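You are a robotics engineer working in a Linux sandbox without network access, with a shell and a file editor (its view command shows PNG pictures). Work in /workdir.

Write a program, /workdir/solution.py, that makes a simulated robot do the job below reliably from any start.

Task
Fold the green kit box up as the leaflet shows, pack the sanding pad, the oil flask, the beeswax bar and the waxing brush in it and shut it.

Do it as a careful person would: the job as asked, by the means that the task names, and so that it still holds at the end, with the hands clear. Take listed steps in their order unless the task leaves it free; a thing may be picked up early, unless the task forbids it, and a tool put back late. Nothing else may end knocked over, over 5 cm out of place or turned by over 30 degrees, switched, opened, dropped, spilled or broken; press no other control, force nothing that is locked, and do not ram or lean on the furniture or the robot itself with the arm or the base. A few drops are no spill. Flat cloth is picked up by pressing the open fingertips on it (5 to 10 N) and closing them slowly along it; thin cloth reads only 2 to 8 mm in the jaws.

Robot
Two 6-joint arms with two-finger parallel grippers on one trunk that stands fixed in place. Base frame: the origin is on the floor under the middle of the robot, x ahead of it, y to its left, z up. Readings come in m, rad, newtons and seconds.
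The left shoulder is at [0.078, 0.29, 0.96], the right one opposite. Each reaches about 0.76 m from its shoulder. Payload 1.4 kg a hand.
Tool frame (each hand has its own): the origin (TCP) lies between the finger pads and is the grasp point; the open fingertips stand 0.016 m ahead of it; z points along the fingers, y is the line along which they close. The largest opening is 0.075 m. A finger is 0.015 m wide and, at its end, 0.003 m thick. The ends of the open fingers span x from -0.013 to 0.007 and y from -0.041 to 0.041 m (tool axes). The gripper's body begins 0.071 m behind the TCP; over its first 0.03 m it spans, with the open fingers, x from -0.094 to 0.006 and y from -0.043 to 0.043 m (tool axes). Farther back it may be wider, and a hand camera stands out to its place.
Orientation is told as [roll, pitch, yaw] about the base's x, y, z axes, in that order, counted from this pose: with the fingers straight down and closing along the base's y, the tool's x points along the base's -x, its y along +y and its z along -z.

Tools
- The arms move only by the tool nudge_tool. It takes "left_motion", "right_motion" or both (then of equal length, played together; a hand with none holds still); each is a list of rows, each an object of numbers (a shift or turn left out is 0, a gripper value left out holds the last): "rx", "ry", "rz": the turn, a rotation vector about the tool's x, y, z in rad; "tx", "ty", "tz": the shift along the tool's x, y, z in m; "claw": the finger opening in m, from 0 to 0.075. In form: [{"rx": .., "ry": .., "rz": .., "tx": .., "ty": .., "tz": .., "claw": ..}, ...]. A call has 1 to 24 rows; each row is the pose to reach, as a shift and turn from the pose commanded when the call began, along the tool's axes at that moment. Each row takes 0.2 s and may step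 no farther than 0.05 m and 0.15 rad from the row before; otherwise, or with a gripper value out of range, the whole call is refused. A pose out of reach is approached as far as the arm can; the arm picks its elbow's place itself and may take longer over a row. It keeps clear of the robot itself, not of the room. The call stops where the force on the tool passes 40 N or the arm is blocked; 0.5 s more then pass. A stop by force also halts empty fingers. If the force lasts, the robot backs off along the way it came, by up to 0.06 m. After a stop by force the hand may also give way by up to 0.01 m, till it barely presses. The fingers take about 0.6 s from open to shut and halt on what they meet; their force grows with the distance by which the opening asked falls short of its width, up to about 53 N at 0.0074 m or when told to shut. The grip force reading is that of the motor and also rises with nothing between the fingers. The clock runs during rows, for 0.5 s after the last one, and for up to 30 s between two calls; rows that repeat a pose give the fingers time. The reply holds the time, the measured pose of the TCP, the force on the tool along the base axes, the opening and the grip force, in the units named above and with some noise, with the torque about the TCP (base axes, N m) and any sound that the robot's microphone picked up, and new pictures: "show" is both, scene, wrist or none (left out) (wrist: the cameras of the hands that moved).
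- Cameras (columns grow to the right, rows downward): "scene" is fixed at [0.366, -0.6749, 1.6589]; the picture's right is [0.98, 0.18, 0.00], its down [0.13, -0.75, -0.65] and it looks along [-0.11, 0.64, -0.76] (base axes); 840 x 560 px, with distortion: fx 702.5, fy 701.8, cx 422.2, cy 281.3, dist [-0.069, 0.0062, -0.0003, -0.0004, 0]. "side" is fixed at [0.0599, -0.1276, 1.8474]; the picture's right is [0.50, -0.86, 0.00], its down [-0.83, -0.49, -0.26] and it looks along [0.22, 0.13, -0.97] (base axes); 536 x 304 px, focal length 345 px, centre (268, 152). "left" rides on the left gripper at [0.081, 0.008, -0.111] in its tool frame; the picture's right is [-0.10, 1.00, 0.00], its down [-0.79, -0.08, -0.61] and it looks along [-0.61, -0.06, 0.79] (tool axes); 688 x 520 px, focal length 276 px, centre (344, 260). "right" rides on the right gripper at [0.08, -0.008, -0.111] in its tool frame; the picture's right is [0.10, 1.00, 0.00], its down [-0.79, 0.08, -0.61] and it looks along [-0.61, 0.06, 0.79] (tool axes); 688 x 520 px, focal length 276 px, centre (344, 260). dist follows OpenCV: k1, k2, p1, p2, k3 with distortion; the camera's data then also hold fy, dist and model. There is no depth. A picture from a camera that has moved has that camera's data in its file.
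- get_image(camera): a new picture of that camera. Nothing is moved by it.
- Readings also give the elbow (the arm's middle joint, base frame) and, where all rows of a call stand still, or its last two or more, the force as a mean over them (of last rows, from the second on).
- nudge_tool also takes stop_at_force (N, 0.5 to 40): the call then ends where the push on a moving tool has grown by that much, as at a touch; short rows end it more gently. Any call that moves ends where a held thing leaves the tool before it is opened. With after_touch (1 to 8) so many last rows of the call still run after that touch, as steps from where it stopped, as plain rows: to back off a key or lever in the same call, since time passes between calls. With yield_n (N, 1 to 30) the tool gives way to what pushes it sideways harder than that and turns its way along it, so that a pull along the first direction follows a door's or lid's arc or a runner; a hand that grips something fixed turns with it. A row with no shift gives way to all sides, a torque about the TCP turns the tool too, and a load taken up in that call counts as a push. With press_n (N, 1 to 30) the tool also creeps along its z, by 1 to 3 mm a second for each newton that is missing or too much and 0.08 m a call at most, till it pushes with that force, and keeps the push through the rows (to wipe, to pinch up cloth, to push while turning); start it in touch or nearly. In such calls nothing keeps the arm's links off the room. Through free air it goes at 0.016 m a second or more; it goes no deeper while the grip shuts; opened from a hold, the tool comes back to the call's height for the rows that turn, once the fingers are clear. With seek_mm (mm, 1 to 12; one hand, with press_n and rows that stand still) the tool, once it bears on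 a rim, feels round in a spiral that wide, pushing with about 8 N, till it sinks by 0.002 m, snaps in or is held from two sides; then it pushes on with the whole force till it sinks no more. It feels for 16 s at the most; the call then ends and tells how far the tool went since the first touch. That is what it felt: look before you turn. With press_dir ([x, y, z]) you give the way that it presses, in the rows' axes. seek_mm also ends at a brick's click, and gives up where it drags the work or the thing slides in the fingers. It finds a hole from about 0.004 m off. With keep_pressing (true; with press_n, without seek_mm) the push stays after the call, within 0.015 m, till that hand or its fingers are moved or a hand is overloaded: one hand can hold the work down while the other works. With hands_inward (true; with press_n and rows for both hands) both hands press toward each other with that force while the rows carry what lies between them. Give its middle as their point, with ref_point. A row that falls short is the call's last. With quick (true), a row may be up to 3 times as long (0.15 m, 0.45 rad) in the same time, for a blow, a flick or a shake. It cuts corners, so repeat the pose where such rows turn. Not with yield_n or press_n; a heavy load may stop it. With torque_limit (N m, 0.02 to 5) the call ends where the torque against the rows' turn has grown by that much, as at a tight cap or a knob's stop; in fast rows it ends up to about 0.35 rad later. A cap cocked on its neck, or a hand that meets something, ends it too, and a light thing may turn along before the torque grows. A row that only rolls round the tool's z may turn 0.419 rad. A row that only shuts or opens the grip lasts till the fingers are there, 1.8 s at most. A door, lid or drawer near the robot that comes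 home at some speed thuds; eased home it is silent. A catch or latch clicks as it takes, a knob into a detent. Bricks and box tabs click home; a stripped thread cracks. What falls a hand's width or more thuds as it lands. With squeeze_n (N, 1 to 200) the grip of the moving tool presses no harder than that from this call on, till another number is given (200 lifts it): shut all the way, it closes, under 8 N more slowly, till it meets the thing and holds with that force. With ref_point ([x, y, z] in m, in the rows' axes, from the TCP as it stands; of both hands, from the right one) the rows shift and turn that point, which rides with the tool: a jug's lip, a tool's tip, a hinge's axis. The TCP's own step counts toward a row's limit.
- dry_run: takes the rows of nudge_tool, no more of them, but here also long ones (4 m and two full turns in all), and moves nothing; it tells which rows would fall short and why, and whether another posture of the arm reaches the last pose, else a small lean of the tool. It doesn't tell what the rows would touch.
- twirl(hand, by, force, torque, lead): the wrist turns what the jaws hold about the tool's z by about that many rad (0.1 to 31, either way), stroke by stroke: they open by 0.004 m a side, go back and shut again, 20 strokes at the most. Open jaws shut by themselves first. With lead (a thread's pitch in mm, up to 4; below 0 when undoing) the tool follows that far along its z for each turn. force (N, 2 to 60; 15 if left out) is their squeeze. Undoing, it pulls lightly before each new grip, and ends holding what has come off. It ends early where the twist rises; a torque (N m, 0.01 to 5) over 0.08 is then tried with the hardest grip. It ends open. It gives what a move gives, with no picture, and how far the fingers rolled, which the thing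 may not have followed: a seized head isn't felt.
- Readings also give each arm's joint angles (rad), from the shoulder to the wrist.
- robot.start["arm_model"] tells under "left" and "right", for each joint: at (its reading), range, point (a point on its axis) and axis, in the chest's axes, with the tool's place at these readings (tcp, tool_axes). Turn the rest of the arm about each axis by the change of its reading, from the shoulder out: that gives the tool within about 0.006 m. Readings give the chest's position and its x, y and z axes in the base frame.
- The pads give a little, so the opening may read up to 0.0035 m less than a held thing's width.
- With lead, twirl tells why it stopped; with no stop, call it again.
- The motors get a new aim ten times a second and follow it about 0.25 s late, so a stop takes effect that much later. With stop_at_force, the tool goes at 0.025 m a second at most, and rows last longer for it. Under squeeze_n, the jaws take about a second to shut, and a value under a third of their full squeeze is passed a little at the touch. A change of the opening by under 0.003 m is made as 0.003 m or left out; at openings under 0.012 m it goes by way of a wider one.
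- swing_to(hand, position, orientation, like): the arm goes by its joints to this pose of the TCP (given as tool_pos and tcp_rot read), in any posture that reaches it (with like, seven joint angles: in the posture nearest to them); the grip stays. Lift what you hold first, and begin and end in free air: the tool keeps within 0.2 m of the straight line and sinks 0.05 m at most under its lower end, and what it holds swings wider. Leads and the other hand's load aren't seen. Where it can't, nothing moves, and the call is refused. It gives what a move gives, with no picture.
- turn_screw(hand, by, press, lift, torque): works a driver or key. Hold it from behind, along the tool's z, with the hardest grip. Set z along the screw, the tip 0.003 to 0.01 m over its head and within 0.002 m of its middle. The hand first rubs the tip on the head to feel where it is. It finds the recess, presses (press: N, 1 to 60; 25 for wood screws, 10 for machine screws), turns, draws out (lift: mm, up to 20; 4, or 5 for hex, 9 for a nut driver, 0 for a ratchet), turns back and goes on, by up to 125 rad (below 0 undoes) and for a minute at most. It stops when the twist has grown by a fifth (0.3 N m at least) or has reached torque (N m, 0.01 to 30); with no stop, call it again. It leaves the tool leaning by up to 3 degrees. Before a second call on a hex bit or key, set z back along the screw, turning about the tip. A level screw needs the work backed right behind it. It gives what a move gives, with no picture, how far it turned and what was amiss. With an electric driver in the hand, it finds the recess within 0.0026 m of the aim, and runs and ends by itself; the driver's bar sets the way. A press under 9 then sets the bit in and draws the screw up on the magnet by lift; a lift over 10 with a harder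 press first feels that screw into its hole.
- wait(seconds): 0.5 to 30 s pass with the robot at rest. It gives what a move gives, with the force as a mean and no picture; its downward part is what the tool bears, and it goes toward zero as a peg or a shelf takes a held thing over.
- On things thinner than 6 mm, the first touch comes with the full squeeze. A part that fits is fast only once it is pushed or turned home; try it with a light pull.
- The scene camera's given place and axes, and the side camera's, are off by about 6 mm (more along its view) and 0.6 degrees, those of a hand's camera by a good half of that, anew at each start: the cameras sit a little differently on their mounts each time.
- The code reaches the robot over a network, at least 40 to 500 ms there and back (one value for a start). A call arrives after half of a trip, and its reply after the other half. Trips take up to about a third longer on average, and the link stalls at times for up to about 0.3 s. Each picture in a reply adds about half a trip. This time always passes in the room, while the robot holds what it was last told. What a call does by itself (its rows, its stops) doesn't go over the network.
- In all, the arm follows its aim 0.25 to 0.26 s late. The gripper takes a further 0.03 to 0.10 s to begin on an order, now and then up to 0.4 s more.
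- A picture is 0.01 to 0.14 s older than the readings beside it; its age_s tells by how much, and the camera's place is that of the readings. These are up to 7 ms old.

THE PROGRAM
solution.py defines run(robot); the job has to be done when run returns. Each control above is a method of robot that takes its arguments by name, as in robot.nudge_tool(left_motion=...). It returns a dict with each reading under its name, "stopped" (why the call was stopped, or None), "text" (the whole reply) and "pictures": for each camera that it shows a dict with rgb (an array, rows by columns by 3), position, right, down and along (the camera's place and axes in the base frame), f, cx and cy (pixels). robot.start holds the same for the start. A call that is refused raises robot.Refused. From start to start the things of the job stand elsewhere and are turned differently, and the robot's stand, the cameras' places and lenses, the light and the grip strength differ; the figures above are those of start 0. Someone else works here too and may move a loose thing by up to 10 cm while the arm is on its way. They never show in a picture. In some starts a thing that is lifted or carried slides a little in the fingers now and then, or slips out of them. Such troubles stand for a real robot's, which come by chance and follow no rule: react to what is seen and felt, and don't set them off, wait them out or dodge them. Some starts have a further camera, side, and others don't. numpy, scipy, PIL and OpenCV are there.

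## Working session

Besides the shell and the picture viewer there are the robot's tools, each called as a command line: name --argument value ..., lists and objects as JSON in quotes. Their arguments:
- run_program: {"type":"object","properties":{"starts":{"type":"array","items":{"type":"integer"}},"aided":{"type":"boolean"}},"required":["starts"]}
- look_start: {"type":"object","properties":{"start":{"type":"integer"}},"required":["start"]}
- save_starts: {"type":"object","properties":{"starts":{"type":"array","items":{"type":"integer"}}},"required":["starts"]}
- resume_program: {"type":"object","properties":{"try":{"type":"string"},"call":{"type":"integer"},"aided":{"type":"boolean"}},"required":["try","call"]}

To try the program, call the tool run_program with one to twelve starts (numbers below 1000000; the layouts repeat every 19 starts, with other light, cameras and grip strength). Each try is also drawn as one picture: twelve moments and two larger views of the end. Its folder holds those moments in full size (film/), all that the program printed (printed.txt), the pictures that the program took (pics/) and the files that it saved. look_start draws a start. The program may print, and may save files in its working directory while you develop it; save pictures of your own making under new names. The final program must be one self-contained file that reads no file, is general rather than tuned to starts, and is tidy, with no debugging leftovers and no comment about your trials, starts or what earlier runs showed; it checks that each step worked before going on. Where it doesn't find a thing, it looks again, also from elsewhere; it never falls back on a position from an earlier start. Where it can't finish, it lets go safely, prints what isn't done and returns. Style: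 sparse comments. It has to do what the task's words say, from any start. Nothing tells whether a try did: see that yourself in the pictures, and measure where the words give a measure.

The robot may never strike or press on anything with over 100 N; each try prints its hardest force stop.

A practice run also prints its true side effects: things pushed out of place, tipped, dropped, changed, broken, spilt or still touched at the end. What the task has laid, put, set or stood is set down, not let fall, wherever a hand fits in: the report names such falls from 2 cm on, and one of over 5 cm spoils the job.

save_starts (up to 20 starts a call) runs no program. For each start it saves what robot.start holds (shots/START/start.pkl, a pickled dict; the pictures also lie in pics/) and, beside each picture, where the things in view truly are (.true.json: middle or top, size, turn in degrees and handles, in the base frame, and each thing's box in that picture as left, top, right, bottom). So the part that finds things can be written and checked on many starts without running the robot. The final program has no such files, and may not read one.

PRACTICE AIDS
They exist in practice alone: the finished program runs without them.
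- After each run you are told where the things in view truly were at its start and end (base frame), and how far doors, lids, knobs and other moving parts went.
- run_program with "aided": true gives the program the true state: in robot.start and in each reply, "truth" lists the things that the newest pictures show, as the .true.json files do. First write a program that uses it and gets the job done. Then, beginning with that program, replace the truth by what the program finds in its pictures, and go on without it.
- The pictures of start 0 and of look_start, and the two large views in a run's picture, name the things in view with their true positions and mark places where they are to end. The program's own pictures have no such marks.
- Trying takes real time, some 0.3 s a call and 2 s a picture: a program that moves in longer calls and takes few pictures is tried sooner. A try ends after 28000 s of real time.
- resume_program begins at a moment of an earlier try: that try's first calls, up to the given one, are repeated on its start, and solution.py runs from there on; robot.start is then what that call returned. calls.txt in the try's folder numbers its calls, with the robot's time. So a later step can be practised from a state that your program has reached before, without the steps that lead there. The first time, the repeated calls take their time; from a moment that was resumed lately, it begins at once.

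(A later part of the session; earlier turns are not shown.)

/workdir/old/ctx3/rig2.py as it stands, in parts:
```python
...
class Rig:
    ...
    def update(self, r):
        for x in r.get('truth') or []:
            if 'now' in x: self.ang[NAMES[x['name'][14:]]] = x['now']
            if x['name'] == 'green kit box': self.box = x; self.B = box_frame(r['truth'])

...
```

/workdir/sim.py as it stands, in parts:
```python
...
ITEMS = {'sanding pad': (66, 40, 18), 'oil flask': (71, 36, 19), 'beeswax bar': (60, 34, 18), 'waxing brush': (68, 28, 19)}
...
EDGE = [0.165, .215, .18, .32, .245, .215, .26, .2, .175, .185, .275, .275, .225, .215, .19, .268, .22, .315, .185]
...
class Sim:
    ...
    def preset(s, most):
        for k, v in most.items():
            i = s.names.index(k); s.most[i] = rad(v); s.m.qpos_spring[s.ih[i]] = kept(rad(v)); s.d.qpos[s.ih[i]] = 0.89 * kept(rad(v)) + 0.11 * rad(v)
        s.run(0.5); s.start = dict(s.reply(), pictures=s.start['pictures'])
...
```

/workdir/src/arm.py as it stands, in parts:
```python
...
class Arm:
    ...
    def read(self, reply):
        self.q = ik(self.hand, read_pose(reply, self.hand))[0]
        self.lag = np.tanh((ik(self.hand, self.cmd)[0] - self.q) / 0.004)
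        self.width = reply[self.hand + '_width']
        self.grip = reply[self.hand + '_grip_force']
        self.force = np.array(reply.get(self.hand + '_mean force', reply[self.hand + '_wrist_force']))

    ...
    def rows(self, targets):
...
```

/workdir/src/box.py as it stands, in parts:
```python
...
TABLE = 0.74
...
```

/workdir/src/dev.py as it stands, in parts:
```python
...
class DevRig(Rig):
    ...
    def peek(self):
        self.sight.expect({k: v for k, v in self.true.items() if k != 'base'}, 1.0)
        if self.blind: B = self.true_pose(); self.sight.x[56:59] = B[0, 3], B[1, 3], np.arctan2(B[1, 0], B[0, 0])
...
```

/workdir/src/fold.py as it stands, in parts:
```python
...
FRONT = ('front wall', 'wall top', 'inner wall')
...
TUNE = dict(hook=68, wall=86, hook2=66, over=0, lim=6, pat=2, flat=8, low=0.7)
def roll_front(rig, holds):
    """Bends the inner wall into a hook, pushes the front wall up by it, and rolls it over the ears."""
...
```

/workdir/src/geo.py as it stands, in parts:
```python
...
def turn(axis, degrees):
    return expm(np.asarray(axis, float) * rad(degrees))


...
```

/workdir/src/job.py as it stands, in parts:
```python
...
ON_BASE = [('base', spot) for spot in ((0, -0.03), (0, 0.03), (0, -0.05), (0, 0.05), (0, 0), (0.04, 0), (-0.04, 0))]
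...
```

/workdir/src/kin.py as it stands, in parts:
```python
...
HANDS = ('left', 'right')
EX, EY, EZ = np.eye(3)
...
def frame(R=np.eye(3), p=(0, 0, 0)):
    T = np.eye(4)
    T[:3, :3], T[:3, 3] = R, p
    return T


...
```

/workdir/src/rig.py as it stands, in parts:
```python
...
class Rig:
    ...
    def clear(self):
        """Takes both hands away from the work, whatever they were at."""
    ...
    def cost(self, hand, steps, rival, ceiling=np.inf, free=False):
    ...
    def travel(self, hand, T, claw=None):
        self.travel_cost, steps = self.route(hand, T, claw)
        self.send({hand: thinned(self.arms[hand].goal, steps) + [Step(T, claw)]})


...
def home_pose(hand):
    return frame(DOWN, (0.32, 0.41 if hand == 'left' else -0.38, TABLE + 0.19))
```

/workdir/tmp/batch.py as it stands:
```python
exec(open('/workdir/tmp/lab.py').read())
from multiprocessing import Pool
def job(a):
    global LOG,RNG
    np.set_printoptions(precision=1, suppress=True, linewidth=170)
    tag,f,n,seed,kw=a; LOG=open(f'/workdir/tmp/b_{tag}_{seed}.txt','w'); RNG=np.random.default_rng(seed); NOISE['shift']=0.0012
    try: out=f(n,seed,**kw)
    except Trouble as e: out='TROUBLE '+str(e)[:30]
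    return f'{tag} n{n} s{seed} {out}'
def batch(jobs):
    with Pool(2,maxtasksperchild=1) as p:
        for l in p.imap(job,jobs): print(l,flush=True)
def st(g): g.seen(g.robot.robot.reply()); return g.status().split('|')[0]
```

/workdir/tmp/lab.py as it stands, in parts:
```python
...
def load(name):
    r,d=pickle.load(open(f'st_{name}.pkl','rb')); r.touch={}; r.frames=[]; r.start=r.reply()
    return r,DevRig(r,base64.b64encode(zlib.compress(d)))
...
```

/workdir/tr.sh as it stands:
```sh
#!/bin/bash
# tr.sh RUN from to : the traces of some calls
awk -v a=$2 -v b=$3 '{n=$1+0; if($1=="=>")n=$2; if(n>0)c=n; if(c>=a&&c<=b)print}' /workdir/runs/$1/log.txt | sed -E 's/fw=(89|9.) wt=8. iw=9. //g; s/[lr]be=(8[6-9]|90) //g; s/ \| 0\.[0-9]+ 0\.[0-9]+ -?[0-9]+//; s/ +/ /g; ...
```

```bash
cd /workdir; ./tr.sh 044_start5 217 312 170 | sed -E 's/[lr]fe=8[3-7] //g; s/ls=7. //; s/rs=7. ?//' | grep -v holder
```

```text
 221 look right 0.76 [-1.3 -0.3 0.4] pose [-8.2 -3.2] -0.5 
 222 r err [-0.9 1.8 -1. ] load [0.7 0.1 -0.1] w 0/-1 g 37 iw=9 rfe=86
l fold the front wall (((0.055), -15, 0, 0, 28, 22), ('base', (0, -0.03), -89, 38, 135)) cost 1.5 reach 0.0 {'box': -6}
 225 look left 0.93 [0.5 0.7 -0.2] pose [-8.6 -2.3] -0.3 
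 226 l err [-0.8 -4.2 -0.1] load [0.1 1.1 2.1] w 0/-1 g 38 iw=9 rfe=86
 227 l err [-2.5 -2.4 -1.1] load [-0.1 1.4 3.6] w 0/-1 g 38 iw=9 rfe=86
 228 l err [-1. -1.2 -0.3] load [0.1 1.2 2.5] w 0/-1 g 38 iw=9 rfe=86
 229 l err [-2.4 0.3 -0.3] load [0.1 -5.1 1.1] w 0/0 g 39 iw=9 rfe=86
 230 l fw:2 wt:6 iw:10 err [-2.3 0.6 1.1] load [1.2 -5.6 0.9] w 0/0 g 38 wt=4 iw=16 rfe=86
 231 l fw:4 wt:9 iw:14 err [-1.9 -0.1 0.8] load [1.4 -5.6 0.2] w 0/0 g 38 fw=3 wt=7 iw=20 rfe=86
 232 l fw:7 wt:12 iw:18 err [-1.5 0.8 -1.2] load [1.3 -5.6 0.6] w 0/0 g 38 fw=5 wt=9 iw=23 rfe=86
 233 l fw:9 wt:14 iw:22 err [-1.2 0.3 0.2] load [1.3 -5.8 -0.4] w 0/0 g 38 fw=6 wt=13 iw=29 rfe=86
 234 l fw:10 wt:18 iw:27 err [-0.9 -0.9 0.9] load [1.2 -5.6 -1.2] w 0/0 g 38 fw=7 wt=15 iw=36 rfe=86
 235 l fw:9 wt:22 iw:33 err [-0.5 -1.7 0.1] load [1.2 -4.7 -1.1] w 0/0 g 38 fw=5 wt=15 iw=47 rfe=86
 236 l fw:8 wt:26 iw:38 err [-0.6 -0.5 -0.2] load [1.2 -3.8 -1.4] w 0/0 g 38 fw=4 wt=15 iw=55 rfe=86
 237 l fw:14 wt:27 iw:40 err [-0.6 -1.5 -0. ] load [1.6 -3.2 -2. ] w 0/0 g 38 fw=9 wt=15 iw=61 rfe=86
 238 l fw:24 wt:27 iw:40 err [-0.8 -0.6 -1.5] load [1.8 -2.8 -0.9] w 0/0 g 38 fw=18 wt=14 iw=62 rfe=86
 239 l fw:33 wt:27 iw:39 err [1.8 -2.4 -0.1] load [1.6 -2.9 -1.2] w 0/0 g 39 fw=28 wt=14 iw=63 rfe=86
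 240 l fw:42 wt:26 iw:39 err [4.3 1.2 -0. ] load [1.1 -2.8 -1.6] w 6/5 g 0 fw=36 wt=12 iw=64 rfe=86
 241 l fw:51 wt:26 iw:40 err [3.8 4.6 -3.5] load [-0.2 -2.1 -0. ] w 20/20 g 0 fw=40 wt=12 iw=68 rfe=86
 242 l fw:51 wt:26 iw:40 err [3.2 0.8 -0. ] load [-0.4 -1.8 0.4] w 20/20 g 0 fw=45 wt=11 iw=65 rfe=86
 243 l fw:60 wt:26 iw:40 err [3.4 1.5 -0.5] load [-0.5 -1.7 -0.7] w 35/35 g 0 fw=53 wt=10 iw=66 rfe=86
 244 l fw:69 wt:26 iw:40 err [-3.8 2.6 -1.6] load [0.3 -1.5 -1. ] w 49/50 g 0 fw=60 wt=11 iw=68 rfe=86
 245 l fw:78 wt:26 iw:40 err [-1.9 1. -1.6] load [0.1 -0.7 -0.8] w 58/58 g 0 fw=71 wt=10 iw=68 rfe=86
 246 l fw:86 wt:27 iw:41 err [-0.7 0.4 -0.6] load [0.5 0.7 0.5] w 50/50 g 1 fw=80 wt=10 iw=66 rfe=88
 247 l fw:86 wt:27 iw:48 err [-0.3 -0.4 3.1] load [0.6 0.4 -2.9] w 53/52 g 1 fw=84 wt=10 iw=66 lfe=88 rfe=93
 248 l fw:87 wt:28 iw:56 err [-0.1 -2.5 5.1] load [0.9 0.7 -5.4] w 53/54 g 2 fw=89 wt=9 iw=66 lfe=90 rfe=101
 249 l fw:87 wt:28 iw:56 err [-0.7 -4.5 3.8] load [1.2 1.4 -6. ] w 53/54 g 2 fw=89 wt=9 iw=66 lfe=91 rfe=103
 250 l fw:87 wt:29 iw:64 err [-0.5 -4.3 7. ] load [1.5 1.3 -9.5] w 53/54 g 3 fw=91 wt=9 iw=67 lfe=94 rfe=106
 251 l fw:87 wt:29 iw:64 err [-0.2 -3.6 5.5] load [1.6 1.2 -11.5] w 53/54 g 4 fw=91 wt=9 iw=69 lfe=94 rfe=107
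 252 l fw:87 wt:29 iw:64 err [-0. -3.3 4.6] load [1.6 1.4 -13.1] w 53/54 g 4 fw=91 wt=9 iw=70 lfe=94 rfe=107
 253 l fw:87 wt:31 iw:71 err [0.1 -1.9 7.7] load [1.6 0.7 -18.8] w 52/51 g 7 fw=91 wt=9 iw=72 lfe=95 rfe=108
 254 l fw:87 wt:34 iw:77 err [0.3 -1.2 12.4] load [1.9 -1. -21.8] w 48/46 g 5 fw=92 wt=10 iw=74 lfe=96 rfe=110
 255 l fw:87 wt:37 iw:82 err [0.1 -1.9 15.7] load [2.1 -2.1 -25.1] w 45/43 g 12 fw=92 wt=10 iw=77 lfe=96 rfe=111
 256 l fw:88 wt:41 iw:88 err [0.2 -2.7 19.8] load [2.5 -2.5 -28.4] w 42/39 g 15 fw=92 wt=8 iw=81 lfe=96 rfe=111
 257 l fw:88 wt:44 iw:93 err [0.3 -2.4 23.9] load [2.8 -2.4 -31.3] w 35/35 g 16 fw=92 wt=8 iw=83 lfe=97 rfe=112
 258 l fw:88 wt:51 iw:94 err [-0.9 -3.7 25.6] load [2.7 -2. -33.4] w 35/31 g 21 fw=92 wt=10 iw=84 lfe=97 rfe=113
 259 l fw:89 wt:61 iw:93 err [-0.9 -5.7 29.1] load [2.9 -1.5 -34.4] w 34/26 g 49 fw=92 wt=6 iw=89 lfe=97 rs=80 rfe=112
 260 l fw:89 wt:71 iw:92 err [-1. -8.2 31.9] load [3.4 -0.3 -33.5] w 33/23 g 43 fw=92 wt=6 iw=91 ls=80 lfe=97 rs=81 rfe=113
 261 l fw:90 wt:80 iw:91 err [-0.9 -7.2 34.7] load [3.9 0.6 -34.5] w 23/20 g 21 fw=92 wt=8 iw=90 ls=80 lfe=97 rs=83 rfe=113
 262 l fw:90 wt:90 iw:90 err [-1.6 -9.1 37.2] load [4. 1.7 -35. ] w 14/16 g 8 fw=92 wt=10 iw=89 ls=81 lfe=98 rs=83 rfe=113
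SETBACK the left hand did not go where it was told
 SWING left None
 SWING right None
=> 275 fw=52 iw=51 || m 7 v1 pose [-9.3 -1.7] -0.6 wt:6/1 rs:71/75 
 277 look right 0.82 [-1.9 1.4 0.9] pose [-8.3 -2.6] -0.2 wt:5/1 rs:71/75
 278 r err [-2.4 -0.5 -1.6] load [-0.2 -0.7 0.4] w 0/-1 g 37 fw=52 iw=51 rfe=86
l fold the front wall (((0.055), -15, 0, 0, 28, 22), ('base', (0, -0.03), -89, 38, 135)) cost 2.1 reach 0.0 {'box': -6}
 281 look left 0.58 [-0. -0.3 -0. ] pose [-8.3 -2.6] -0.2 wt:5/1 rs:71/75
 283 look scene side 0.96 pose [-8.4 -2.2] -0.2 wt:5/1 rs:71/75
 284 l err [-0.2 0.2 -0.5] load [-0.1 -0.1 -0.3] w 0/-1 g 38 fw=52 iw=51 rfe=86
 285 l err [0.2 0.2 -1.1] load [-0. 0.3 0.6] w 0/-1 g 38 fw=52 iw=51 rfe=86
 286 l err [-2.4 -1.1 -3.1] load [0. 0.8 3.1] w 0/-1 g 37 fw=52 iw=51 rfe=86
 287 l err [0.3 -0.8 0.4] load [0.1 0.7 2.2] w 0/1 g 38 fw=52 iw=51 rfe=86
 288 l fw:57 wt:10 err [0.3 0.9 -0.8] load [-0.2 -0.2 1.1] w 16/16 g 0 fw=59 wt=2 iw=54 rfe=86
 289 l fw:64 wt:14 iw:45 err [0. 0.9 0.2] load [-0.2 -0.6 -0. ] w 30/30 g 0 fw=66 wt=2 iw=55 rfe=86
 290 l fw:70 wt:17 iw:44 err [-0.5 0.4 -0.7] load [-0.1 -0.6 -0. ] w 44/44 g 0 fw=70 wt=3 iw=61 rfe=86
 291 l fw:77 wt:21 iw:42 err [-1.1 1.3 -1.3] load [-0.4 -0.5 -0.9] w 58/58 g 0 fw=74 wt=4 iw=66 rfe=86
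 292 l fw:84 wt:25 iw:40 err [-1.4 3.2 -3.7] load [-0. 0. 0.1] w 48/48 g 0 fw=79 wt=5 iw=71 rfe=86
 293 l fw:86 wt:27 iw:44 err [-1.3 1.9 -2.4] load [0.4 0.2 0. ] w 51/51 g 0 fw=83 wt=5 iw=74 lfe=88 rfe=87
 294 l fw:86 wt:28 iw:52 err [-1.3 1.1 -0.1] load [0.3 0.4 -0.8] w 54/53 g 1 fw=84 wt=6 iw=76 lfe=88 rfe=89
 295 l fw:87 wt:29 iw:59 err [-1.2 -0.5 3.1] load [0.6 0.3 -3.3] w 54/54 g 1 fw=87 wt=6 iw=77 lfe=89 rfe=93
 296 l fw:87 wt:30 iw:67 err [-1. -3.5 4.8] load [1. 1. -5.3] w 54/53 g 2 fw=91 wt=5 iw=78 lfe=92 rfe=99
 297 l fw:87 wt:32 iw:73 err [-1. -3.1 6.7] load [0.7 -0.1 -12. ] w 50/49 g 5 fw=93 wt=5 iw=80 lfe=105 rfe=103
 298 l fw:87 wt:32 iw:73 err [-1. -3.1 5.2] load [1. -0.1 -14.4] w 50/49 g 4 fw=93 wt=6 iw=81 lfe=104 rfe=103
 299 l fw:87 wt:35 iw:78 err [-1. -2.6 8.8] load [1.5 -0.8 -19.2] w 47/45 g 10 fw=93 wt=6 iw=85 lfe=104 rfe=103
 300 l fw:88 wt:38 iw:84 err [-1.1 -3.1 13. ] load [1.9 -1. -22.1] w 44/42 g 13 fw=93 wt=5 iw=87 lfe=103 rfe=103
 301 l fw:88 wt:41 iw:89 err [-1.2 -3.7 17.1] load [2.3 -1.2 -25.3] w 42/38 g 20 fw=92 wt=4 iw=91 ls=80 lfe=103 rs=80 rfe=102
 302 l fw:88 wt:45 iw:94 err [-0.9 -2.9 21.1] load [2.6 -1.6 -29.6] w 36/34 g 13 fw=92 wt=6 iw=91 ls=81 lfe=103 rs=80 rfe=102
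 303 l fw:88 wt:53 iw:94 err [-0.9 -4. 23.8] load [2.9 -1.4 -31. ] w 35/30 g 25 fw=92 wt=2 iw=98 ls=82 lfe=101 rs=81 rfe=101
 304 l fw:89 wt:62 iw:93 err [-0.8 -5.3 27. ] load [2.9 -1.2 -32.4] w 33/26 g 44 fw=92 iw=104 ls=82 lfe=100 rs=82 rfe=99
 305 l fw:89 wt:71 iw:92 err [-0.9 -6. 28.8] load [3.2 -0.3 -31. ] w 29/23 g 31 fw=91 iw=110 ls=84 lfe=98 rs=83 rfe=97
 306 l fw:90 wt:81 iw:91 err [-0.6 -3.4 17.1] load [2.3 0.8 -21.4] w 21/19 g 15 fw=90 wt=26 iw=123 ls=86 lfe=90 rs=86 rfe=90
 307 l fw:90 wt:90 iw:90 err [-0.4 -4. 13. ] load [2. 1.5 -18. ] w 17/16 g 10 fw=90 wt=41 iw=124 ls=87 lfe=90 rs=87 rfe=90
 308 l fw:90 wt:90 iw:90 err [0.1 -0.8 9.8] load [1.5 1. -12.3] w 10/16 g 31 fw=91 wt=57 iw=122 ls=88 lfe=90 rs=88 rfe=90
MARK rolled 308 t 539.5 fw=91 wt=57 iw=122 ls=88 lfe=90 rs=88 rfe=90
 STOPPED stopped in row 1 (left hand): the held thing left the tool; the commanded pose is now the measured one
 STOP call 310 left rows 1 q [-10.3 47.3 92.5 59.5 4.7 -17.4] last [-11.2 48.4 93.3 57.9 6.1 -17.2]
 311 l fw:0 wt:0 iw:0 ls:89 lfe:90 rs:89 rfe:90 err [5.3 -2.9 6.1] load [-1.3 -1. -2.5] w 15/16 g 3 fw=90 wt=48 iw=121 ls=88 lfe=90 rs=88 rfe=90
 STOPPED stopped in row 1 (left hand): the held thing left the tool; the commanded pose is now the measured one
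 STOP call 312 left rows 1 q [-10.2 47.1 93.4 58.5 4.4 -17.8] last [-10.9 49. 95. 57.5 5.9 -18.6]
```

```bash
cd /workdir; ./tr.sh 044_start5 86 110 170 | tail -14; ./tr.sh 044_start10 160 185 170 | tail -12; ./tr.sh 044_start5 184 200 170 | tail -12
```

```text
 94 l ls:53 err [1.8 1.3 -3.9] load [-5.8 0.3 1.4] w 0/0 g 40 iw=9 ls=46
 95 l ls:62 err [1. 1.2 -1.7] load [-5.3 0.1 1.8] w 0/0 g 40 iw=9 ls=57
 96 l ls:71 err [-0.7 1.5 0.6] load [-4.6 -0.1 1.6] w 0/0 g 40 iw=9 ls=69
 97 l ls:80 err [-6.9 1.4 2.3] load [-3.6 0.1 0.8] w 0/0 g 40 iw=9 ls=85
 98 l ls:89 err [-0.7 1. 0.4] load [-3.8 0.1 1. ] w 0/0 g 39 iw=9 ls=86
 99 l ls:98 err [2.2 -0.1 -3.5] load [-4.2 0.3 2.3] w 0/0 g 40 iw=9 ls=90
 100 l ls:107 err [3.8 -1.7 -2.2] load [-4.5 0.8 1.9] w 0/0 g 40 iw=9 ls=98
 101 l ls:116 err [-0.5 -0.4 -0.6] load [-3.9 0.8 1.9] w 0/0 g 39 iw=9 ls=113
 102 l ls:125 err [-2.6 1.1 1.1] load [-3. 0.3 0.8] w 0/0 g 39 iw=9 ls=124
 103 l ls:134 err [-4.9 2.5 0.3] load [-2.9 0.1 -0.8] w 0/0 g 40 iw=9 ls=135 lfe=-2 lbe=-2
 104 l ls:143 err [-2.5 2.5 1.4] load [-3.6 -0.2 -4.3] w 0/0 g 40 iw=9 ls=140 lfe=-9 lbe=-9
 105 l ls:143 err [-3.8 2.5 0.5] load [-3.3 -0.3 -3.7] w 0/0 g 40 iw=9 ls=142 lfe=-14 lbe=-14
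 106 l ls:143 err [-2.7 2.2 1.1] load [-2.6 -1. -4.7] w 0/0 g 39 iw=9 ls=141 lfe=-14 lbe=-14
=> 110 iw=9 ls=79 || m 40 v0 pose [-6.9 -1. ] -0.7 wt:3/-0 
 174 l rs:89 err [2.1 -1.5 5.6] load [3.3 0.2 -2.4] w 0/0 g 37 wt=4 iw=6 ls=76 rs=90
 175 l rs:98 err [1.2 0.4 -2.2] load [3.8 -0.2 -1. ] w 0/0 g 37 wt=4 iw=6 ls=76 rs=98
 176 l rs:107 err [-4.2 0.5 -1.8] load [4. -0.1 -1.2] w 0/0 g 37 wt=4 iw=6 ls=76 rs=99
 177 l rs:116 err [-4.6 0.6 -1.9] load [4.2 -0.1 -1.7] w 0/0 g 37 wt=4 iw=6 ls=76 rs=107
 178 l rs:125 err [-4.7 0.8 -1.2] load [4.3 -0.1 -2.2] w 0/0 g 36 wt=4 iw=6 ls=76 rs=116
 179 l rs:134 err [-0.5 0.4 -3.4] load [4.3 -0.2 -1.5] w 0/0 g 37 wt=4 iw=6 ls=76 rs=134
 180 l rs:143 err [-3.6 0.1 -0.3] load [6.1 -0.1 -5.7] w 0/0 g 37 wt=4 iw=6 ls=76 rs=136 rfe=-2 rbe=-2
 181 l rs:143 err [-3.4 -0. -0.2] load [6.7 -0. -6.3] w 0/0 g 37 wt=4 iw=6 ls=76 rs=136 rfe=-3 rbe=-3
=> 185 wt=4 iw=6 ls=76 rs=73 || m 10 v0 pose [0.1 2.7] 0.2 
MARK sides 185 t 319.2 wt=4 iw=6 ls=76 rs=73
GOAL [390. 120.7] 0.0 wt=4 iw=6 ls=76 rs=73
l slide it ('right side', 0, 0, 1) cost 0.0 reach 0.0 {}
 186 look left 0.99 [-0.1 -1.1 0.3] 
 187 l err [-1.2 -1.3 0.1] load [-0. 0.3 0.1] w 26/-1 g 0 iw=9 ls=78 rs=75
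 188 l err [-1.7 0.4 -1.6] load [-0.5 0.9 1.9] w 32/32 g 0 iw=9 ls=78 rs=75
 189 l err [-1.1 0.2 -0.7] load [-0. 0.6 1.1] w 32/32 g 0 iw=9 ls=78 rs=75
 191 l rfe:42 err [2.5 -0.9 -0.2] load [0.4 0.5 3.8] w 6/5 g 0 iw=9 ls=78 rs=75 rfe=41
 192 l rfe:84 err [1.2 -1.1 1.3] load [0.4 -0.6 0.3] w 6/5 g 0 iw=9 ls=78 rs=74 rfe=83
 193 l rfe:127 err [-1.1 -0.5 0.3] load [-0.1 -0.3 -0.6] w 6/5 g 0 iw=9 ls=78 rs=71 rfe=125
 194 l rfe:163 err [0.4 1. -1.2] load [-0.7 -0.1 0.1] w 5/5 g 0 iw=9 ls=78 rs=72 rfe=160
=> 200 iw=9 ls=78 rs=70 rfe=86 || m 10 v1 
 holder right tip err [-7.8 -1.6 -5.2] load [-0.3 -0.4 -14.6] F [-2.8 -2.4 21.5]
l fold the left front ear ((0.047, 'left', 0, 0, 0, 0, -1), None) cost -3.0 reach 0.0 {}
```

```bash
cd /workdir; grep -o "[lr]s=1[4-7][0-9] [^|]*" runs/*/log.txt 2>/dev/null | awk -F: '{split($2,a,/[= ]/); k=$1; if(a[2]>m[k]){m[k]=a[2]; l[k]=$2}} END{for(k in m) print m[k], k, l[k]}' | sort -rn | head -20 | cut -c1-150; grep -o "[lr]s=1[5-7][0-9] [^|]*" runs/*/printed.txt 2>/dev/null | awk -F: '{split($2,a,/[= ]/); k=$1; if(a[2]>m[k]){m[k]=a[2]; l[k]=$2}} END{for(k in m) print m[k], k, l[k]}' | sort -rn | head -20 | cut -c1-150
```

```text
160 runs/042_start2/log.txt rs=160 rfe=-73 rbe=-73 
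158 runs/042_start5/log.txt ls=158 lfe=-68 lbe=-68 
155 runs/042_start17/log.txt ls=155 lfe=-56 lbe=-56 rs=82 
149 runs/042_start14/log.txt ls=149 lfe=-34 lbe=-34 
149 runs/042_start12/log.txt rs=149 rfe=-35 rbe=-35 
146 runs/042_start3/log.txt rs=146 rfe=-25 rbe=-25 
145 runs/042_start6/log.txt ls=145 lfe=-23 lbe=-23 
145 runs/022_start15/log.txt rs=145 rfe=-22 rbe=-22 
144 runs/044_start18/log.txt ls=144 lfe=-20 lbe=-20 
142 runs/044_start5/log.txt ls=142 lfe=-14 lbe=-14 
141 runs/044_start17/log.txt ls=141 lfe=-12 lbe=-12 rs=77 
141 runs/022_start5/log.txt ls=141 lfe=-13 lbe=-13 
141 runs/019_start5/log.txt ls=141 lfe=-13 lbe=-13 
140 runs/044_start1/log.txt ls=140 lfe=-9 lbe=-9 
140 runs/027_start15/log.txt ls=140 lfe=-10 lbe=-10 rs=75 rfe=-8 rbe=-8 
```

```bash
cd /workdir; for r in 042_start2 042_start5 042_start17 042_start14 042_start12 042_start3; do echo == $r; grep -n -A3 "[lr]s=1[45][0-9] [lr]fe=-[2-7][0-9]\|[lr]s=160" runs/$r/log.txt | sed -E 's/ \| 0\.[0-9]+ 0\.[0-9]+ -?[0-9]+//; s/ +/ /g' | cut -c1-140 | grep -v "holder\|lift the\|look" | head -8; done; grep -i "side effect\|broke\|spoil\|damag" runs/042_start2/printed.txt | head
```

```text
== 042_start2
130: 177 l rs:161 err [-2.4 0.6 5.5] load [ 6.8 -3.1 -20.2] w 0/0 g 46 ls=80 rs=148 rfe=-30 rbe=-30
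131: 178 l rs:161 err [0. 0.8 1.3] load [ 5.5 -2.1 -16. ] w 0/0 g 45 ls=80 rs=156 rfe=-59 rbe=-59
132: 179 l rs:161 err [ 1. 0.8 -0.8] load [ 4.7 -1.7 -13.8] w 0/0 g 46 ls=80 rs=160 rfe=-73 rbe=-73
133-=> 185 ls=80 rs=90 rfe=-36 rbe=-36 || margin 16 pose [-11.2 -0.2] -0.3 rfe:-0/-36 rbe:0/-36 
134-MARK sides 185 t 302.9 ls=80 rs=90 rfe=-36 rbe=-36
== 042_start5
48: 68 l ls:161 err [2.4 2.5 6.9] load [ -2.3 -2.9 -11.6] w 0/0 g 40 ls=147 lfe=-26 lbe=-26
49: 69 l ls:161 err [0.7 2. 4.6] load [ -2.4 -3.3 -12.9] w 0/0 g 40 ls=150 lfe=-38 lbe=-38
50: 70 l ls:161 err [-2.3 2.1 -0.8] load [ -2.3 -3. -10.7] w 0/0 g 40 ls=158 lfe=-68 lbe=-68
51-=> 76 ls=87 lfe=-33 lbe=-33 || margin 30 pose [-5.7 -0.6] -0.5 lfe:-0/-33 lbe:0/-33 
53- 81 l err [-1.9 1.1 -3.5] load [-0.4 0.8 0.2] w 0/-1 g 39 ls=87 lfe=-33 lbe=-33
--
90: 122 r rs:161 err [-8.8 -0.6 2.3] load [ 11.1 5.2 -15.2] w 0/0 g 37 ls=87 lfe=-33 lbe=-33 rs=144 rfe=-20 rbe=-20
91-=> 128 ls=87 lfe=-33 lbe=-33 rs=81 rfe=-7 rbe=-4 || margin 1 pose [-5.1 -0.3] 0.1 lfe:-0/-33 lbe:0/-33 rs:86/81 rfe:0/-7 rbe:0/-4 
== 042_start17
204: 289 l ls:161 err [ 6.7 -2.1 5.5] load [ -8.3 2.6 -15.9] w 0/0 g 39 ls=145 lfe=-22 lbe=-22 rs=82
205: 290 l ls:161 err [ 5.1 -2. 3.4] load [ -9.2 3. -17.4] w 0/0 g 39 ls=149 lfe=-34 lbe=-34 rs=82
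206: 291 l ls:161 err [ 3.4 -1.8 0. ] load [ -7.8 2.5 -14.9] w 0/0 g 39 ls=155 lfe=-56 lbe=-56 rs=82
207-=> 297 ls=86 lfe=-32 lbe=-32 rs=82 || margin 8 pose [-8.6 -4.8] -0.9 lfe:0/-32 lbe:0/-32 
208-MARK sides 297 t 527.0 ls=86 lfe=-32 lbe=-32 rs=82
== 042_start14
84: 119 l ls:161 err [4.4 1.9 5.2] load [-2.3 -1.4 -8.3] w 0/0 g 36 ls=146 lfe=-25 lbe=-25
85: 120 l ls:161 err [3.7 1.6 4.3] load [-2.6 -2.1 -9.8] w 0/0 g 36 ls=147 lfe=-29 lbe=-29
86: 121 l ls:161 err [3.1 1.4 3.5] load [ -2.8 -2.6 -10.9] w 0/0 g 36 ls=149 lfe=-34 lbe=-34
87-=> 127 ls=87 lfe=-17 lbe=-17 || margin 34 pose [-12.7 1.1] -0.2 lfe:-0/-17 lbe:-0/-17 
88-SETBACK the right hand fell short of a pose
89- SWING right None
== 042_start12
83: 126 l ls:161 err [2.9 0.9 6. ] load [-1.8 -0.3 -7.9] w 0/0 g 45 ls=144 lfe=-20 lbe=-20
84: 127 l ls:161 err [2. 0.7 4.6] load [-2. -0.5 -8.6] w 0/0 g 45 ls=146 lfe=-26 lbe=-26
85: 128 l ls:161 err [1.4 0.7 3.9] load [-2. -0.7 -9.4] w 0/0 g 45 ls=147 lfe=-28 lbe=-28
86-=> 134 ls=85 lfe=-10 lbe=-10 || margin 27 pose [-15.1 1.2] -0.2 lfe:-0/-10 lbe:-0/-10 
88- 141 r err [ 0.1 -0.9 0.3] load [-0.1 0.6 -0.8] w 0/-1 g 40 ls=85 lfe=-10 lbe=-10
--
198: 268 l rs:161 err [-4.1 0.1 3.3] load [ 7.1 1. -16.8] w 0/0 g 44 ls=84 lfe=-10 lbe=-10 rs=147 rfe=-28 rbe=-27
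199: 269 l rs:161 err [-3.2 0.1 2.4] load [ 7.3 0.9 -17. ] w 0/0 g 44 ls=84 lfe=-10 lbe=-10 rs=149 rfe=-35 rbe=-35
== 042_start3
111: 151 r rs:161 err [-4.4 -1.4 4.7] load [ 4.5 3.9 -11.5] w 0/0 g 35 ls=80 rs=144 rfe=-21 rbe=-21
112: 152 r rs:161 err [-3.4 -1.2 3.7] load [ 5.2 4.9 -12.9] w 0/0 g 35 ls=80 rs=146 rfe=-25 rbe=-25
113-SETBACK the right hand fell short of a pose
114- SWING right None
115- SWING left None
```

```bash
cd /workdir; cat > tmp/rf.py <<'E'
import re,sys,glob
for d in sorted(sum([glob.glob(f'/workdir/runs/{a}') for a in sys.argv[1:]],[])):
    L=open(d+'/log.txt').read().split('\n'); on=False; rows=[]
    def flush():
        if rows:
            k=max(1,len(rows)//11); print('    '+'  '.join(rows[::-k][::-1]))
        rows.clear()
    for l in L:
        if 'fold the front wall' in l: flush(); on=True; print(d.split('/')[-1], re.sub(r'np.float64|cost.*|base|[\'() ]','',l[22:])); first=True; continue
        if on:
            if re.match(r'   \d+ [lr] ',l):
                g=lambda k:(re.search(r' '+k+r'=(-?\d+)',l) or [0,'0'])[1]
                ld=[float(x) for x in re.search(r'load \[([^\]]*)\]',l)[1].split()]
                if first: print('    sides',g('ls'),g('rs'),'ears',g('lfe'),g('rfe')); first=False
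                e=max(int(g('lfe')),int(g('rfe')))
                rows.append(f"{g('fw')}/{g('wt')}/{g('iw')}"+(f"e{e}" if e>94 else '')+(f"F{-ld[2]:.0f}" if ld[2]<-9 else ''))
            elif re.match(r'SETBACK|MARK rolled|  SOUND|=>',l):
                flush(); print('   ',l[:60] if not l.startswith('=>') else l.split('|')[0][:60])
                if l.startswith('=>') or 'SOUND' in l: on=False
E
python3 tmp/rf.py '044_start*' | grep -v "^    MARK" | cut -c1-170
```

```text
044_start1 0.055,-15,-12,0,28,22,,0,-0.03,-115,38,90
    sides 73 68 ears 84 83
    0/4/5  0/4/5  0/15/16  0/38/27  0/42/27  21/56/27  42/53/23  66/57/23  83/50/20e102  88/46/20e107F13  101/41/17e136F20  108/48/18e148F23  116/49/19e156F22
    SETBACK the left hand did not go where it was told
    => 282 fw=68 wt=30 iw=13 ls=59 lfe=89 rs=58 rfe=89 
044_start1 0.055,-15,0,0,28,22,,0,-0.03,-115,38,90
    sides 59 58 ears 89 89
    67/30/13  67/30/13  67/30/13  67/30/13  72/32/13  77/33/13  82/36/14  87/36/15e101  92/40/16e111  93/42/17e116  96/44/18e123  99/45/19e130  100/46/20e133  100/46/20e1
    SETBACK stopped in row 1 (left hand): the force on the tool 
    => 326 fw=68 wt=30 iw=13 ls=73 lfe=89 rs=74 rfe=89 
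044_start1 0.055,-15,0,0,28,19,,0,-0.03,-98,38,90
    sides 73 74 ears 89 89
    62/30/13  61/36/15  56/41/18  56/30/13  56/30/13  56/30/13  67/32/14  70/32/13  83/32/13  83/32/13  85/33/13F9  87/34/12F12  88/34/10e96F17  95/32/5e109F19  100/33/0e
    SETBACK the left hand did not go where it was told
    => 406 fw=67 wt=31 ls=62 lfe=89 rs=63 rfe=89 
044_start1 0.055,-15,0,0,28,22,,0,-0.03,-118,38,90
    sides 62 63 ears 89 89
    53/25/0  53/25/0  53/25/0  53/25/0  47/24/0  43/24/0  41/24/0  47/24/0  52/24/0  52/24/0  52/24/0  52/24/0  53/24/0e95
    53/24/0e97  53/24/0  49/24/0  46/24/0  42/24/0e98F12  40/24/0e98F16  42/24/0F17  38/24/0e97F17  39/24/0e98F15  39/24/0e98F18  36/24/0F19  35/24/0e99F19  36/24/0e99F16
    => 484 fw=50 wt=23 ls=66 lfe=89 rs=60 rfe=89 
044_start1 thefrontwall
044_start10 0.055,-15,-12,0,28,22,,0,-0.03,-90,38,135
    sides 75 70 ears 85 83
    0/5/6  0/9/10  4/22/25  4/27/45  26/30/51  45/28/46  76/28/47  91/26/47e107  94/25/50e113F11  94/23/58e115F20  94/20/67e116F27  94/22/66e118F31
    SETBACK the left hand did not go where it was told
    => 295 fw=54 wt=13 iw=36 ls=76 lfe=85 rs=74 rfe=84 
044_start10 0.055,-15,-12,0,28,22,,0,-0.03,-90,38,135
    sides 76 74 ears 85 84
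    43/12/34  43/12/34  42/11/32  34/10/31  30/14/43  13/22/62  8/25/73  17/25/74  23/12/40  23/12/40  23/12/40  23/12/40
    24/12/40  24/12/40  24/12/40  0/12/40  0/12/40F13  0/12/40F17  4/12/40F17  0/12/40F18  0/12/40F14  0/12/40F18  0/12/40F19  0/12/40F19  0/12/40F14  0/12/40F20  0/12/40
    => 357 fw=12 wt=12 iw=40 ls=76 lfe=85 rs=67 rfe=84 
044_start10 0.055,-15,0,0,28,22,None
    sides 76 67 ears 85 84
    12/11/35  11/11/37  9/17/50  25/16/50  42/17/49  49/17/50  57/18/54  70/20/58  81/21/59e97  92/19/60e115  93/19/61e118F14  93/20/63e120F21  93/18/67e122F28  94/20/68e
    SETBACK stopped in row 1 (left hand): the force on the tool 
    => 405 fw=53 wt=13 iw=40 ls=76 lfe=85 rs=74 rfe=84 
044_start10 0.055,-15,0,0,28,22,,0,-0.03,-90,38,135
    sides 76 74 ears 85 84
    53/13/40  55/14/41  68/15/45  78/18/52  86/18/55  92/16/59e104  92/16/64e104F14  92/13/75e105F22  92/13/80e105F29  92/12/87e104F32  91/8/96e102F32  89/23/116F27
    90/29/120F10  90/37/124F13  90/40/124F10  90/45/123F12  90/51/122F13  90/69/107F16  90/72/109F16
      SOUND ['heard: click, click']
044_start11 0.055,-15,0,0,28,22,,0,-0.03,-92,38,135
    sides 80 72 ears 84 85
    0/0/0  0/0/0  0/7/3  0/7/3  0/7/3  0/7/3  0/7/3  0/7/3  0/7/3  0/7/3  0/7/3  0/7/3  0/7/3  0/7/3
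    SETBACK stopped in row 2 (right hand): the force on the tool
    => 345 wt=7 iw=3 ls=80 lfe=84 rs=72 rfe=85 
044_start11 0.055,-15,0,0,28,22,,0,-0.03,-92,38,135
    sides 80 72 ears 84 85
    0/0/0  0/0/0  0/6/3  0/6/3  0/6/3  0/6/3  0/6/3  0/6/3  0/6/3  0/6/3  0/6/3  0/6/3  0/6/3
    0/6/3  0/6/3  0/6/3  0/6/3  0/6/3F13  0/6/3F17  0/7/3F18  0/7/3F18  0/7/3F14  0/7/3F19  0/7/3F19  0/7/3F20  0/7/3F14  0/7/3F20  0/7/3F21  0/7/3F22
    => 419 wt=7 iw=3 ls=80 lfe=84 rs=69 rfe=85 
044_start11 0.055,-15,12,0,28,22,None
    sides 80 69 ears 84 85
    0/6/3  0/6/3  0/20/12  4/28/18  6/34/20  6/53/21  28/55/20  40/56/17  52/54/17  68/58/17  80/58/17e101  83/55/16e102F10  105/36/10e149F20  110/41/10e151F24  122/38/10
    SETBACK the left hand did not go where it was told
    => 486 fw=74 wt=32 iw=9 ls=53 lfe=91 rs=53 rfe=90 
044_start11 0.055,-15,0,0,28,22,,0,-0.03,-92,38,90
    sides 53 53 ears 91 90
    73/32/9  73/32/9  79/33/9  90/36/10e105  98/42/11e121  102/47/13e133  108/53/14e149  107/76/17e158  99/114/17e170  96/128/14e168  92/133/13e166F9  92/139/7e166F14  92
    88/154/-6e164  88/160/-13e164  88/162/-14e164F10  87/162/-14e164F15  87/162/-14e163F20  87/162/-13e163F23  87/162/-13e163F24  86/157/-8e163F25  86/161/-13e163F22  86/
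    SETBACK stopped in row 2 (left hand): the force on the tool 
    => 570 fw=86 wt=148 iw=2 ls=56 lfe=163 rs=56 rfe=163 
044_start11 0.055,-15,0,0,28,22,,0,-0.03,-92,38,90
    sides 56 56 ears 163 163
    86/148/2e163F13  86/148/2e163F21  86/148/2e163F21  52/139/0e138F26  7/155/22e106  12/156/19e121  31/156/18e126  31/156/17e120  31/156/17e118  31/156/17e116  31/156/17
    32/156/17e120  32/156/17e117  20/155/21e111  0/154/25e109  0/154/26e110F14  0/154/26e111F18  0/154/26e102F20  0/152/28e130F20  0/152/28e121F17  0/152/28e121F22  0/152
    => 634 fw=19 wt=155 iw=21 ls=60 lfe=99 rs=55 rfe=99 
044_start11 thefrontwall
044_start15 0.055,-15,0,0,28,22,,0,-0.03,-114,38,90
    sides 74 75 ears 83 85
    0/10/4  0/11/6  0/34/20  7/41/20  27/49/19  52/48/17  72/48/16  89/48/18e103  93/51/25e113  93/41/49e113F18  92/18/86e107F25  90/47/117  91/58/122
    SETBACK stopped in row 2 (right hand): the force on the tool
    => 307 fw=53 wt=30 iw=71 ls=76 lfe=83 rs=78 rfe=86 
044_start15 0.055,-15,12,0,28,22,,0,-0.03,-114,38,90
    sides 76 78 ears 83 86
    53/30/71  53/30/71  53/30/71  53/31/72  63/31/73  73/31/72e108  83/31/71e124  91/31/70e136  92/32/69e138F10  92/33/68e139F12  92/36/66e139F19  92/35/67e139F24  92/29/
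    91/19/87e131F17  91/12/94e129F20  91/10/96e129F13  91/10/97e129F16  91/9/98e129F22  91/8/99e128F26  91/5/101e128F26  91/13/94e128F27  91/9/98e128F24  91/9/98e128F28  
    => 361 fw=53 wt=24 iw=71 ls=76 lfe=83 rs=78 rfe=86 
044_start15 0.055,-15,0,0,28,19,None
    sides 76 78 ears 83 86
    53/24/70  53/24/70  53/24/70  53/24/70  58/24/71  60/25/74  67/25/76  74/25/76e102  80/24/76e112  86/22/77e120  92/20/79e128F12  92/20/79e128F15  92/20/80e128F19  92/
    91/0/109e123F17  91/-2/110e123F21  91/-3/110e123F13  91/-3/111e123F18  91/-3/111e122F22  91/-3/111e122F25  91/-3/111e122F26  91/-2/111e121F26  91/-3/111e121F23  91/-3
    => 415 fw=53 wt=13 iw=70 ls=76 lfe=83 rs=78 rfe=86 
044_start15 0.055,-15,0,0,28,22,None
    sides 76 78 ears 83 86
    53/13/70  53/13/70  53/13/70  53/13/70  62/14/72  72/16/76  77/14/71  76/14/72  79/14/71  87/12/68  90/11/67e97F12  92/11/66e100F17  94/11/66e112F22  95/11/66e118F22 
    SETBACK the left hand did not go where it was told
    => 454 fw=55 wt=14 iw=70 ls=76 lfe=83 rs=78 rfe=85 
044_start15 0.055,-15,0,0,28,22,,0,-0.03,-114,38,90
    sides 76 78 ears 83 85
    55/14/70  55/14/70  55/14/70  55/14/70  62/14/74  70/15/77  74/15/73  75/14/72  75/14/72  82/13/70  88/12/68F10  92/11/66e101F16  94/11/66e110F21  94/11/66e114F21  95
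    SETBACK the left hand did not go where it was told
    => 494 fw=55 wt=13 iw=70 ls=76 lfe=83 rs=78 rfe=86 
044_start15 thefrontwall
044_start17 -0.055,-15,0,180,28,19,,0,-0.03,129,38,270
    sides 74 73 ears 86 85
    0/0/15  0/0/14  0/10/36  6/13/44  12/13/59  22/13/71  37/11/70  25/9/71  34/11/93  23/10/131  19/8/144  16/0/84  16/0/84  16/0/84  16/0/84
    SETBACK stopped in row 2 (left hand): the force on the tool 
    => 322 fw=15 iw=84 ls=73 lfe=86 rs=73 rfe=85 
044_start17 -0.055,-15,0,180,28,19,,0,-0.03,129,38,270
    sides 73 73 ears 86 85
    15/0/84  15/0/84  19/2/91  15/0/85  18/3/108  20/4/121  16/5/135  15/6/144  17/6/146  16/0/87  16/0/87  16/0/87  16/0/87  16/0/87
    15/0/87  15/0/87  10/0/87  4/0/87  0/0/87F13  0/0/87F16  0/0/86F17  0/0/86F17  0/0/86F14  0/0/86F20  6/0/86F23  0/0/86F22  3/0/86F18  3/0/86F21  6/0/86F23  0/0/86F22
    => 383 fw=7 iw=86 ls=64 lfe=86 rs=77 rfe=68 
044_start17 -0.04,-15,0,180,28,19,None
    sides 64 77 ears 86 68
    6/0/72  6/0/70  6/0/70  6/0/70  6/0/70  6/0/70  6/0/70  6/0/70  6/0/70  6/0/70  6/0/70  6/0/70  7/0/70  7/0/70
    7/0/70  7/0/70  4/0/70  0/0/70F11  0/0/70F16  0/0/70F19
    SETBACK stopped in row 2 (left hand): the force on the tool 
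      SOUND ['heard: thud, thud']
044_start2 0.055,-15,0,0,28,22,,0,-0.03,-86,38,135
    sides 76 71 ears 86 84
    0/4/9  0/4/9  0/11/18  4/16/25  8/22/32  9/25/40  27/28/42  44/26/38  61/27/39  83/25/37  92/25/40e104  93/24/49e107  93/24/55e108F12  94/20/66e112F19  94/17/74e112F2
    SETBACK stopped in row 1 (left hand): the force on the tool 
    => 264 fw=53 wt=12 iw=43 ls=76 lfe=86 rs=75 rfe=85 
044_start2 0.055,-15,0,0,28,22,,0,-0.03,-86,38,135
    sides 76 75 ears 86 85
    46/12/41  41/13/51  39/14/52  43/14/51  45/13/45  46/13/43  47/13/44  53/14/47  63/21/64  77/22/64  80/22/62F12  83/22/62F20  91/22/60e104F23  94/24/57e110F30  94/24/
    SETBACK the left hand did not go where it was told
    => 306 fw=54 wt=13 iw=43 ls=76 lfe=86 rs=75 rfe=85 
044_start2 0.055,-15,0,0,28,22,,0,-0.03,-86,38,135
    sides 76 75 ears 86 85
    54/13/43  57/13/45  70/14/49  80/16/57  86/17/60  92/14/67e103  92/14/73e103F14  92/13/81e103F23  91/8/95e100F28  90/35/117F16  90/44/123  91/57/122
    90/50/121  90/52/122  90/54/120  90/55/120F11  90/61/115F16  90/69/108F19  90/72/108F20
      SOUND ['heard: click, click']
044_start3 0.055,-15,0,0,28,22,,0,-0.03,-94,38,135
    sides 75 70 ears 83 85
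    0/6/7  0/6/7  4/19/20  7/28/27  20/45/32  50/41/26  75/42/26  88/40/27e104  94/41/32e116  96/38/41e120F20  94/28/60e120F28  94/31/60e121F30
    SETBACK the left hand did not go where it was told
    => 266 fw=54 wt=21 iw=35 ls=77 lfe=83 rs=74 rfe=85 
044_start3 0.055,-15,-12,0,28,22,,0,-0.03,-94,38,135
    sides 77 74 ears 83 85
    54/21/35  54/21/35  61/23/37  74/26/42  83/29/47  89/28/48e101  93/26/52e108  93/26/58e109F15  93/21/68e108F20  92/18/77e108F24  92/6/92e105F26  91/4/101e103F25  90/4
    90/35/119F9  90/44/123F12  90/47/122  90/50/123  90/53/120F16  90/69/107F19  90/72/108F20
      SOUND ['heard: click, click']
044_start5 0.055,-15,0,0,28,22,,0,-0.03,-89,38,135
    sides 77 70 ears 86 86
    0/0/9  0/0/9  5/9/23  5/15/47  18/14/62  40/12/68  60/11/68  84/10/66  91/9/67e106F10  91/9/72e108F19  92/8/81e111F28  92/6/89e112F34  92/10/89e113F35
    SETBACK the left hand did not go where it was told
    => 275 fw=52 iw=51 ls=79 lfe=86 rs=75 rfe=86 
044_start5 0.055,-15,0,0,28,22,,0,-0.03,-89,38,135
    sides 79 75 ears 86 86
    52/0/51  52/0/51  59/2/54  70/3/61  79/5/71  84/6/76  91/5/78e99  93/6/81e104F14  93/5/87e103F22  92/6/91e103F30  92/0/104e100F32  90/26/123F21  91/57/122F12
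    90/48/121  90/53/121  90/54/121  90/56/120F11  90/59/118F16  90/70/108F20  90/72/109F20
      SOUND ['heard: click, click']
044_start7 0.055,-15,0,0,28,22,,0,-0.03,-123,28,135
    sides 71 71 ears 83 86
    0/0/9  0/0/8  0/8/26  0/14/56  9/12/60  32/12/67  50/11/68  75/10/68  90/8/70e105F9  96/9/71e115F20  95/10/76e117F33  95/10/80e119F36
    SETBACK stopped in row 1 (left hand): the force on the tool 
    => 292 fw=54 iw=44 ls=76 lfe=83 rs=75 rfe=86 
044_start7 0.055,-15,0,0,28,22,,0,-0.03,-123,28,135
    sides 76 75 ears 83 86
    54/0/44  54/0/44  62/0/45  72/2/50  78/5/62  86/6/67  92/6/70e98  92/6/74e99F10  92/8/80e100F16  92/5/88e99F22  91/0/104e96F27  90/23/114F20  90/32/118F22  91/57/122F
    90/47/121  90/53/121  90/54/120  90/55/120F14  90/58/117F19  90/70/106F22  90/72/109F24
      SOUND ['heard: click, click']
```

```bash
cd /workdir; mkdir -p old/ctx11; cp -r src sim.py old/ctx11/; export OMP_NUM_THREADS=1 OPENBLAS_NUM_THREADS=1
sed -i "/for k in ('wall top', 'inner wall'): m.jnt_range/d" sim.py
cat > tmp/b1.py <<'E'
exec(open('/workdir/tmp/batch.py').read())
def most(k): return (k+14.4)/0.65
def f(n,seed,sides=(82,90),spread=.3,**U):
    TUNE.update(U); R=np.random.default_rng(seed); s=R.uniform(1-spread,1+spread,3); sd=R.uniform(*sides,2)
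    r=sim.Sim(n,seed=seed,strength=dict(zip(FRONT,s)))
    r.d.qpos[:7]=np.r_[R.uniform(.385,.405),R.uniform(.12,.15),.7415,1,0,0,0]
    for k in ITEMS: r.d.qpos[r.m.jnt_qposadr[r.m.body(k).jntadr[0]]+1]-=0.1
    w=np.clip(0.45+1.2*(s[2]-s[1]),0.1,0.8)
    r.preset({'left side':most(sd[0]),'right side':most(sd[1]),'left front ear':155,'right front ear':155,'wall top':46*w,'inner wall':46*(1-w)}); g=DevRig(r); g.peek(); g.leaflet=frame(turn(EY,33),(sim.EDGE[n]+0.37,0.05,TABLE))
    for h in HANDS: g.travel(h,home_pose(h))
    g.arms['left'].x[15]+=R.normal(0,0.0015)
    a=st(g); rows=[]; tr=g.trace
    def trace(h,s_):
        tr(h,s_); t=g.true; e=max(t['left front ear'],t['right front ear']); F=-g.arms[h].load(g.arms[h].spring-g.arms[h].q)[2]
        rows.append((F,'/'.join(f'{t[k]:.0f}' for k in FRONT)+(f'e{e:.0f}' if e>94 else '')+(f'F{F:.0f}' if F>9 else '')))
    g.trace=trace; m=[]; g.mark=lambda n:m.append(len(rows))
    try: roll_front(g,ON_BASE)
    except Trouble as e: rows.append((0,'TROUBLE'))
    k=m[0] if m else len(rows)
    return f'{s.round(2).tolist()} {sd.round().tolist()} {r.latched} maxF {max(x[0] for x in rows[:k]):.0f} '+' '.join(x[1] for x in rows[:k][::-4][::-1][2:])+' > '+rows[-1][1]
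batch([(t,f,(12,9,14,5)[i%4],i,U) for t,U in eval(sys.argv[1]).items() for i in range(int(sys.argv[2]))])
E
time python3 tmp/b1.py "dict(a=dict(sides=(70,77)),b=dict())" 6
```

```text
!! FORCE left [-6.3  6.6 37.3]
!! FORCE left [-9.8  5.9 39.4]
a n12 s0 [1.08, 0.86, 0.72] [70.0, 76.0] False maxF 33 7/11/32 12/12/58 49/11/57 84/12/60e100 94/11/60e116F11 97/8/67e125F25 TROUBLE > TROUBLE
a n9 s1 [1.01, 1.27, 0.79] [77.0, 72.0] False maxF 40 9/1/40 14/2/67 52/2/65 87/2/67e101 96/2/67e115F12 98/2/71e120F30 TROUBLE > TROUBLE
a n14 s2 [0.86, 0.88, 1.19] [71.0, 74.0] False maxF 38 1/31/3 4/55/5 20/67/5 60/60/4 91/59/3e117 95/65/6e130F15 95/67/11e138F32 TROUBLE > TROUBLE
a n5 s3 [0.75, 0.84, 1.18] [74.0, 71.0] False maxF 37 8/44/5 31/65/5 67/60/3 91/63/4e121 93/70/6e133F18 94/70/11e141F33 TROUBLE > TROUBLE
a n12 s4 [1.27, 1.01, 1.29] [71.0, 74.0] False maxF 37 11/36/6 21/61/6 57/58/5 87/60/5e112 90/67/7e125F15 94/70/10e139F30 TROUBLE > TROUBLE
!! FORCE left [-9.   4.4 37.5]
a n9 s5 [1.18, 1.18, 1.01] [72.0, 70.0] False maxF 37 11/8/32 12/10/60 49/9/59 83/9/61e96 93/8/62e113F12 99/8/66e124F28 TROUBLE > TROUBLE
b n12 s0 [1.08, 0.86, 0.72] [82.0, 89.0] False maxF 37 9/12/48 40/12/58 69/11/58 91/12/66e101 94/12/72e108F19 94/2/89e114F33 TROUBLE > TROUBLE
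!! FORCE left [15.3  1.3 36.3]
!! FORCE left [15.7  1.3 36. ]
b n9 s1 [1.01, 1.27, 0.79] [90.0, 84.0] False maxF 34 8/2/61 41/2/70 80/2/66 92/3/77e99F12 92/1/93e99F23 93/-0/104e102F34 91/5/130F27 > 90/16/129F31
b n14 s2 [0.86, 0.88, 1.19] [83.0, 87.0] True maxF 21 2/50/5 5/61/5 40/63/4 80/58/3 91/70/7e116F9 90/88/12e112F20 89/97/56 91/90/91 > 90/92/87F23
b n5 s3 [0.75, 0.84, 1.18] [87.0, 83.0] True maxF 24 9/44/5 31/65/5 67/61/3 88/68/5e110 87/92/8e114F19 89/95/60 91/90/91 > 90/92/86F22
b n12 s4 [1.27, 1.01, 1.29] [83.0, 87.0] True maxF 24 11/36/6 21/62/6 57/59/5 85/62/6e104 86/84/8e115F12 86/57/62e109F22 89/98/71 91/90/92 > 89/92/84F22
b n9 s5 [1.18, 1.18, 1.01] [84.0, 82.0] False maxF 37 11/9/36 32/10/63 68/8/59 89/9/67e95 92/7/75e101F19 94/2/88e108F32 TROUBLE > TROUBLE
real	1m35.611s
user	2m44.372s
sys	0m0.643s
```

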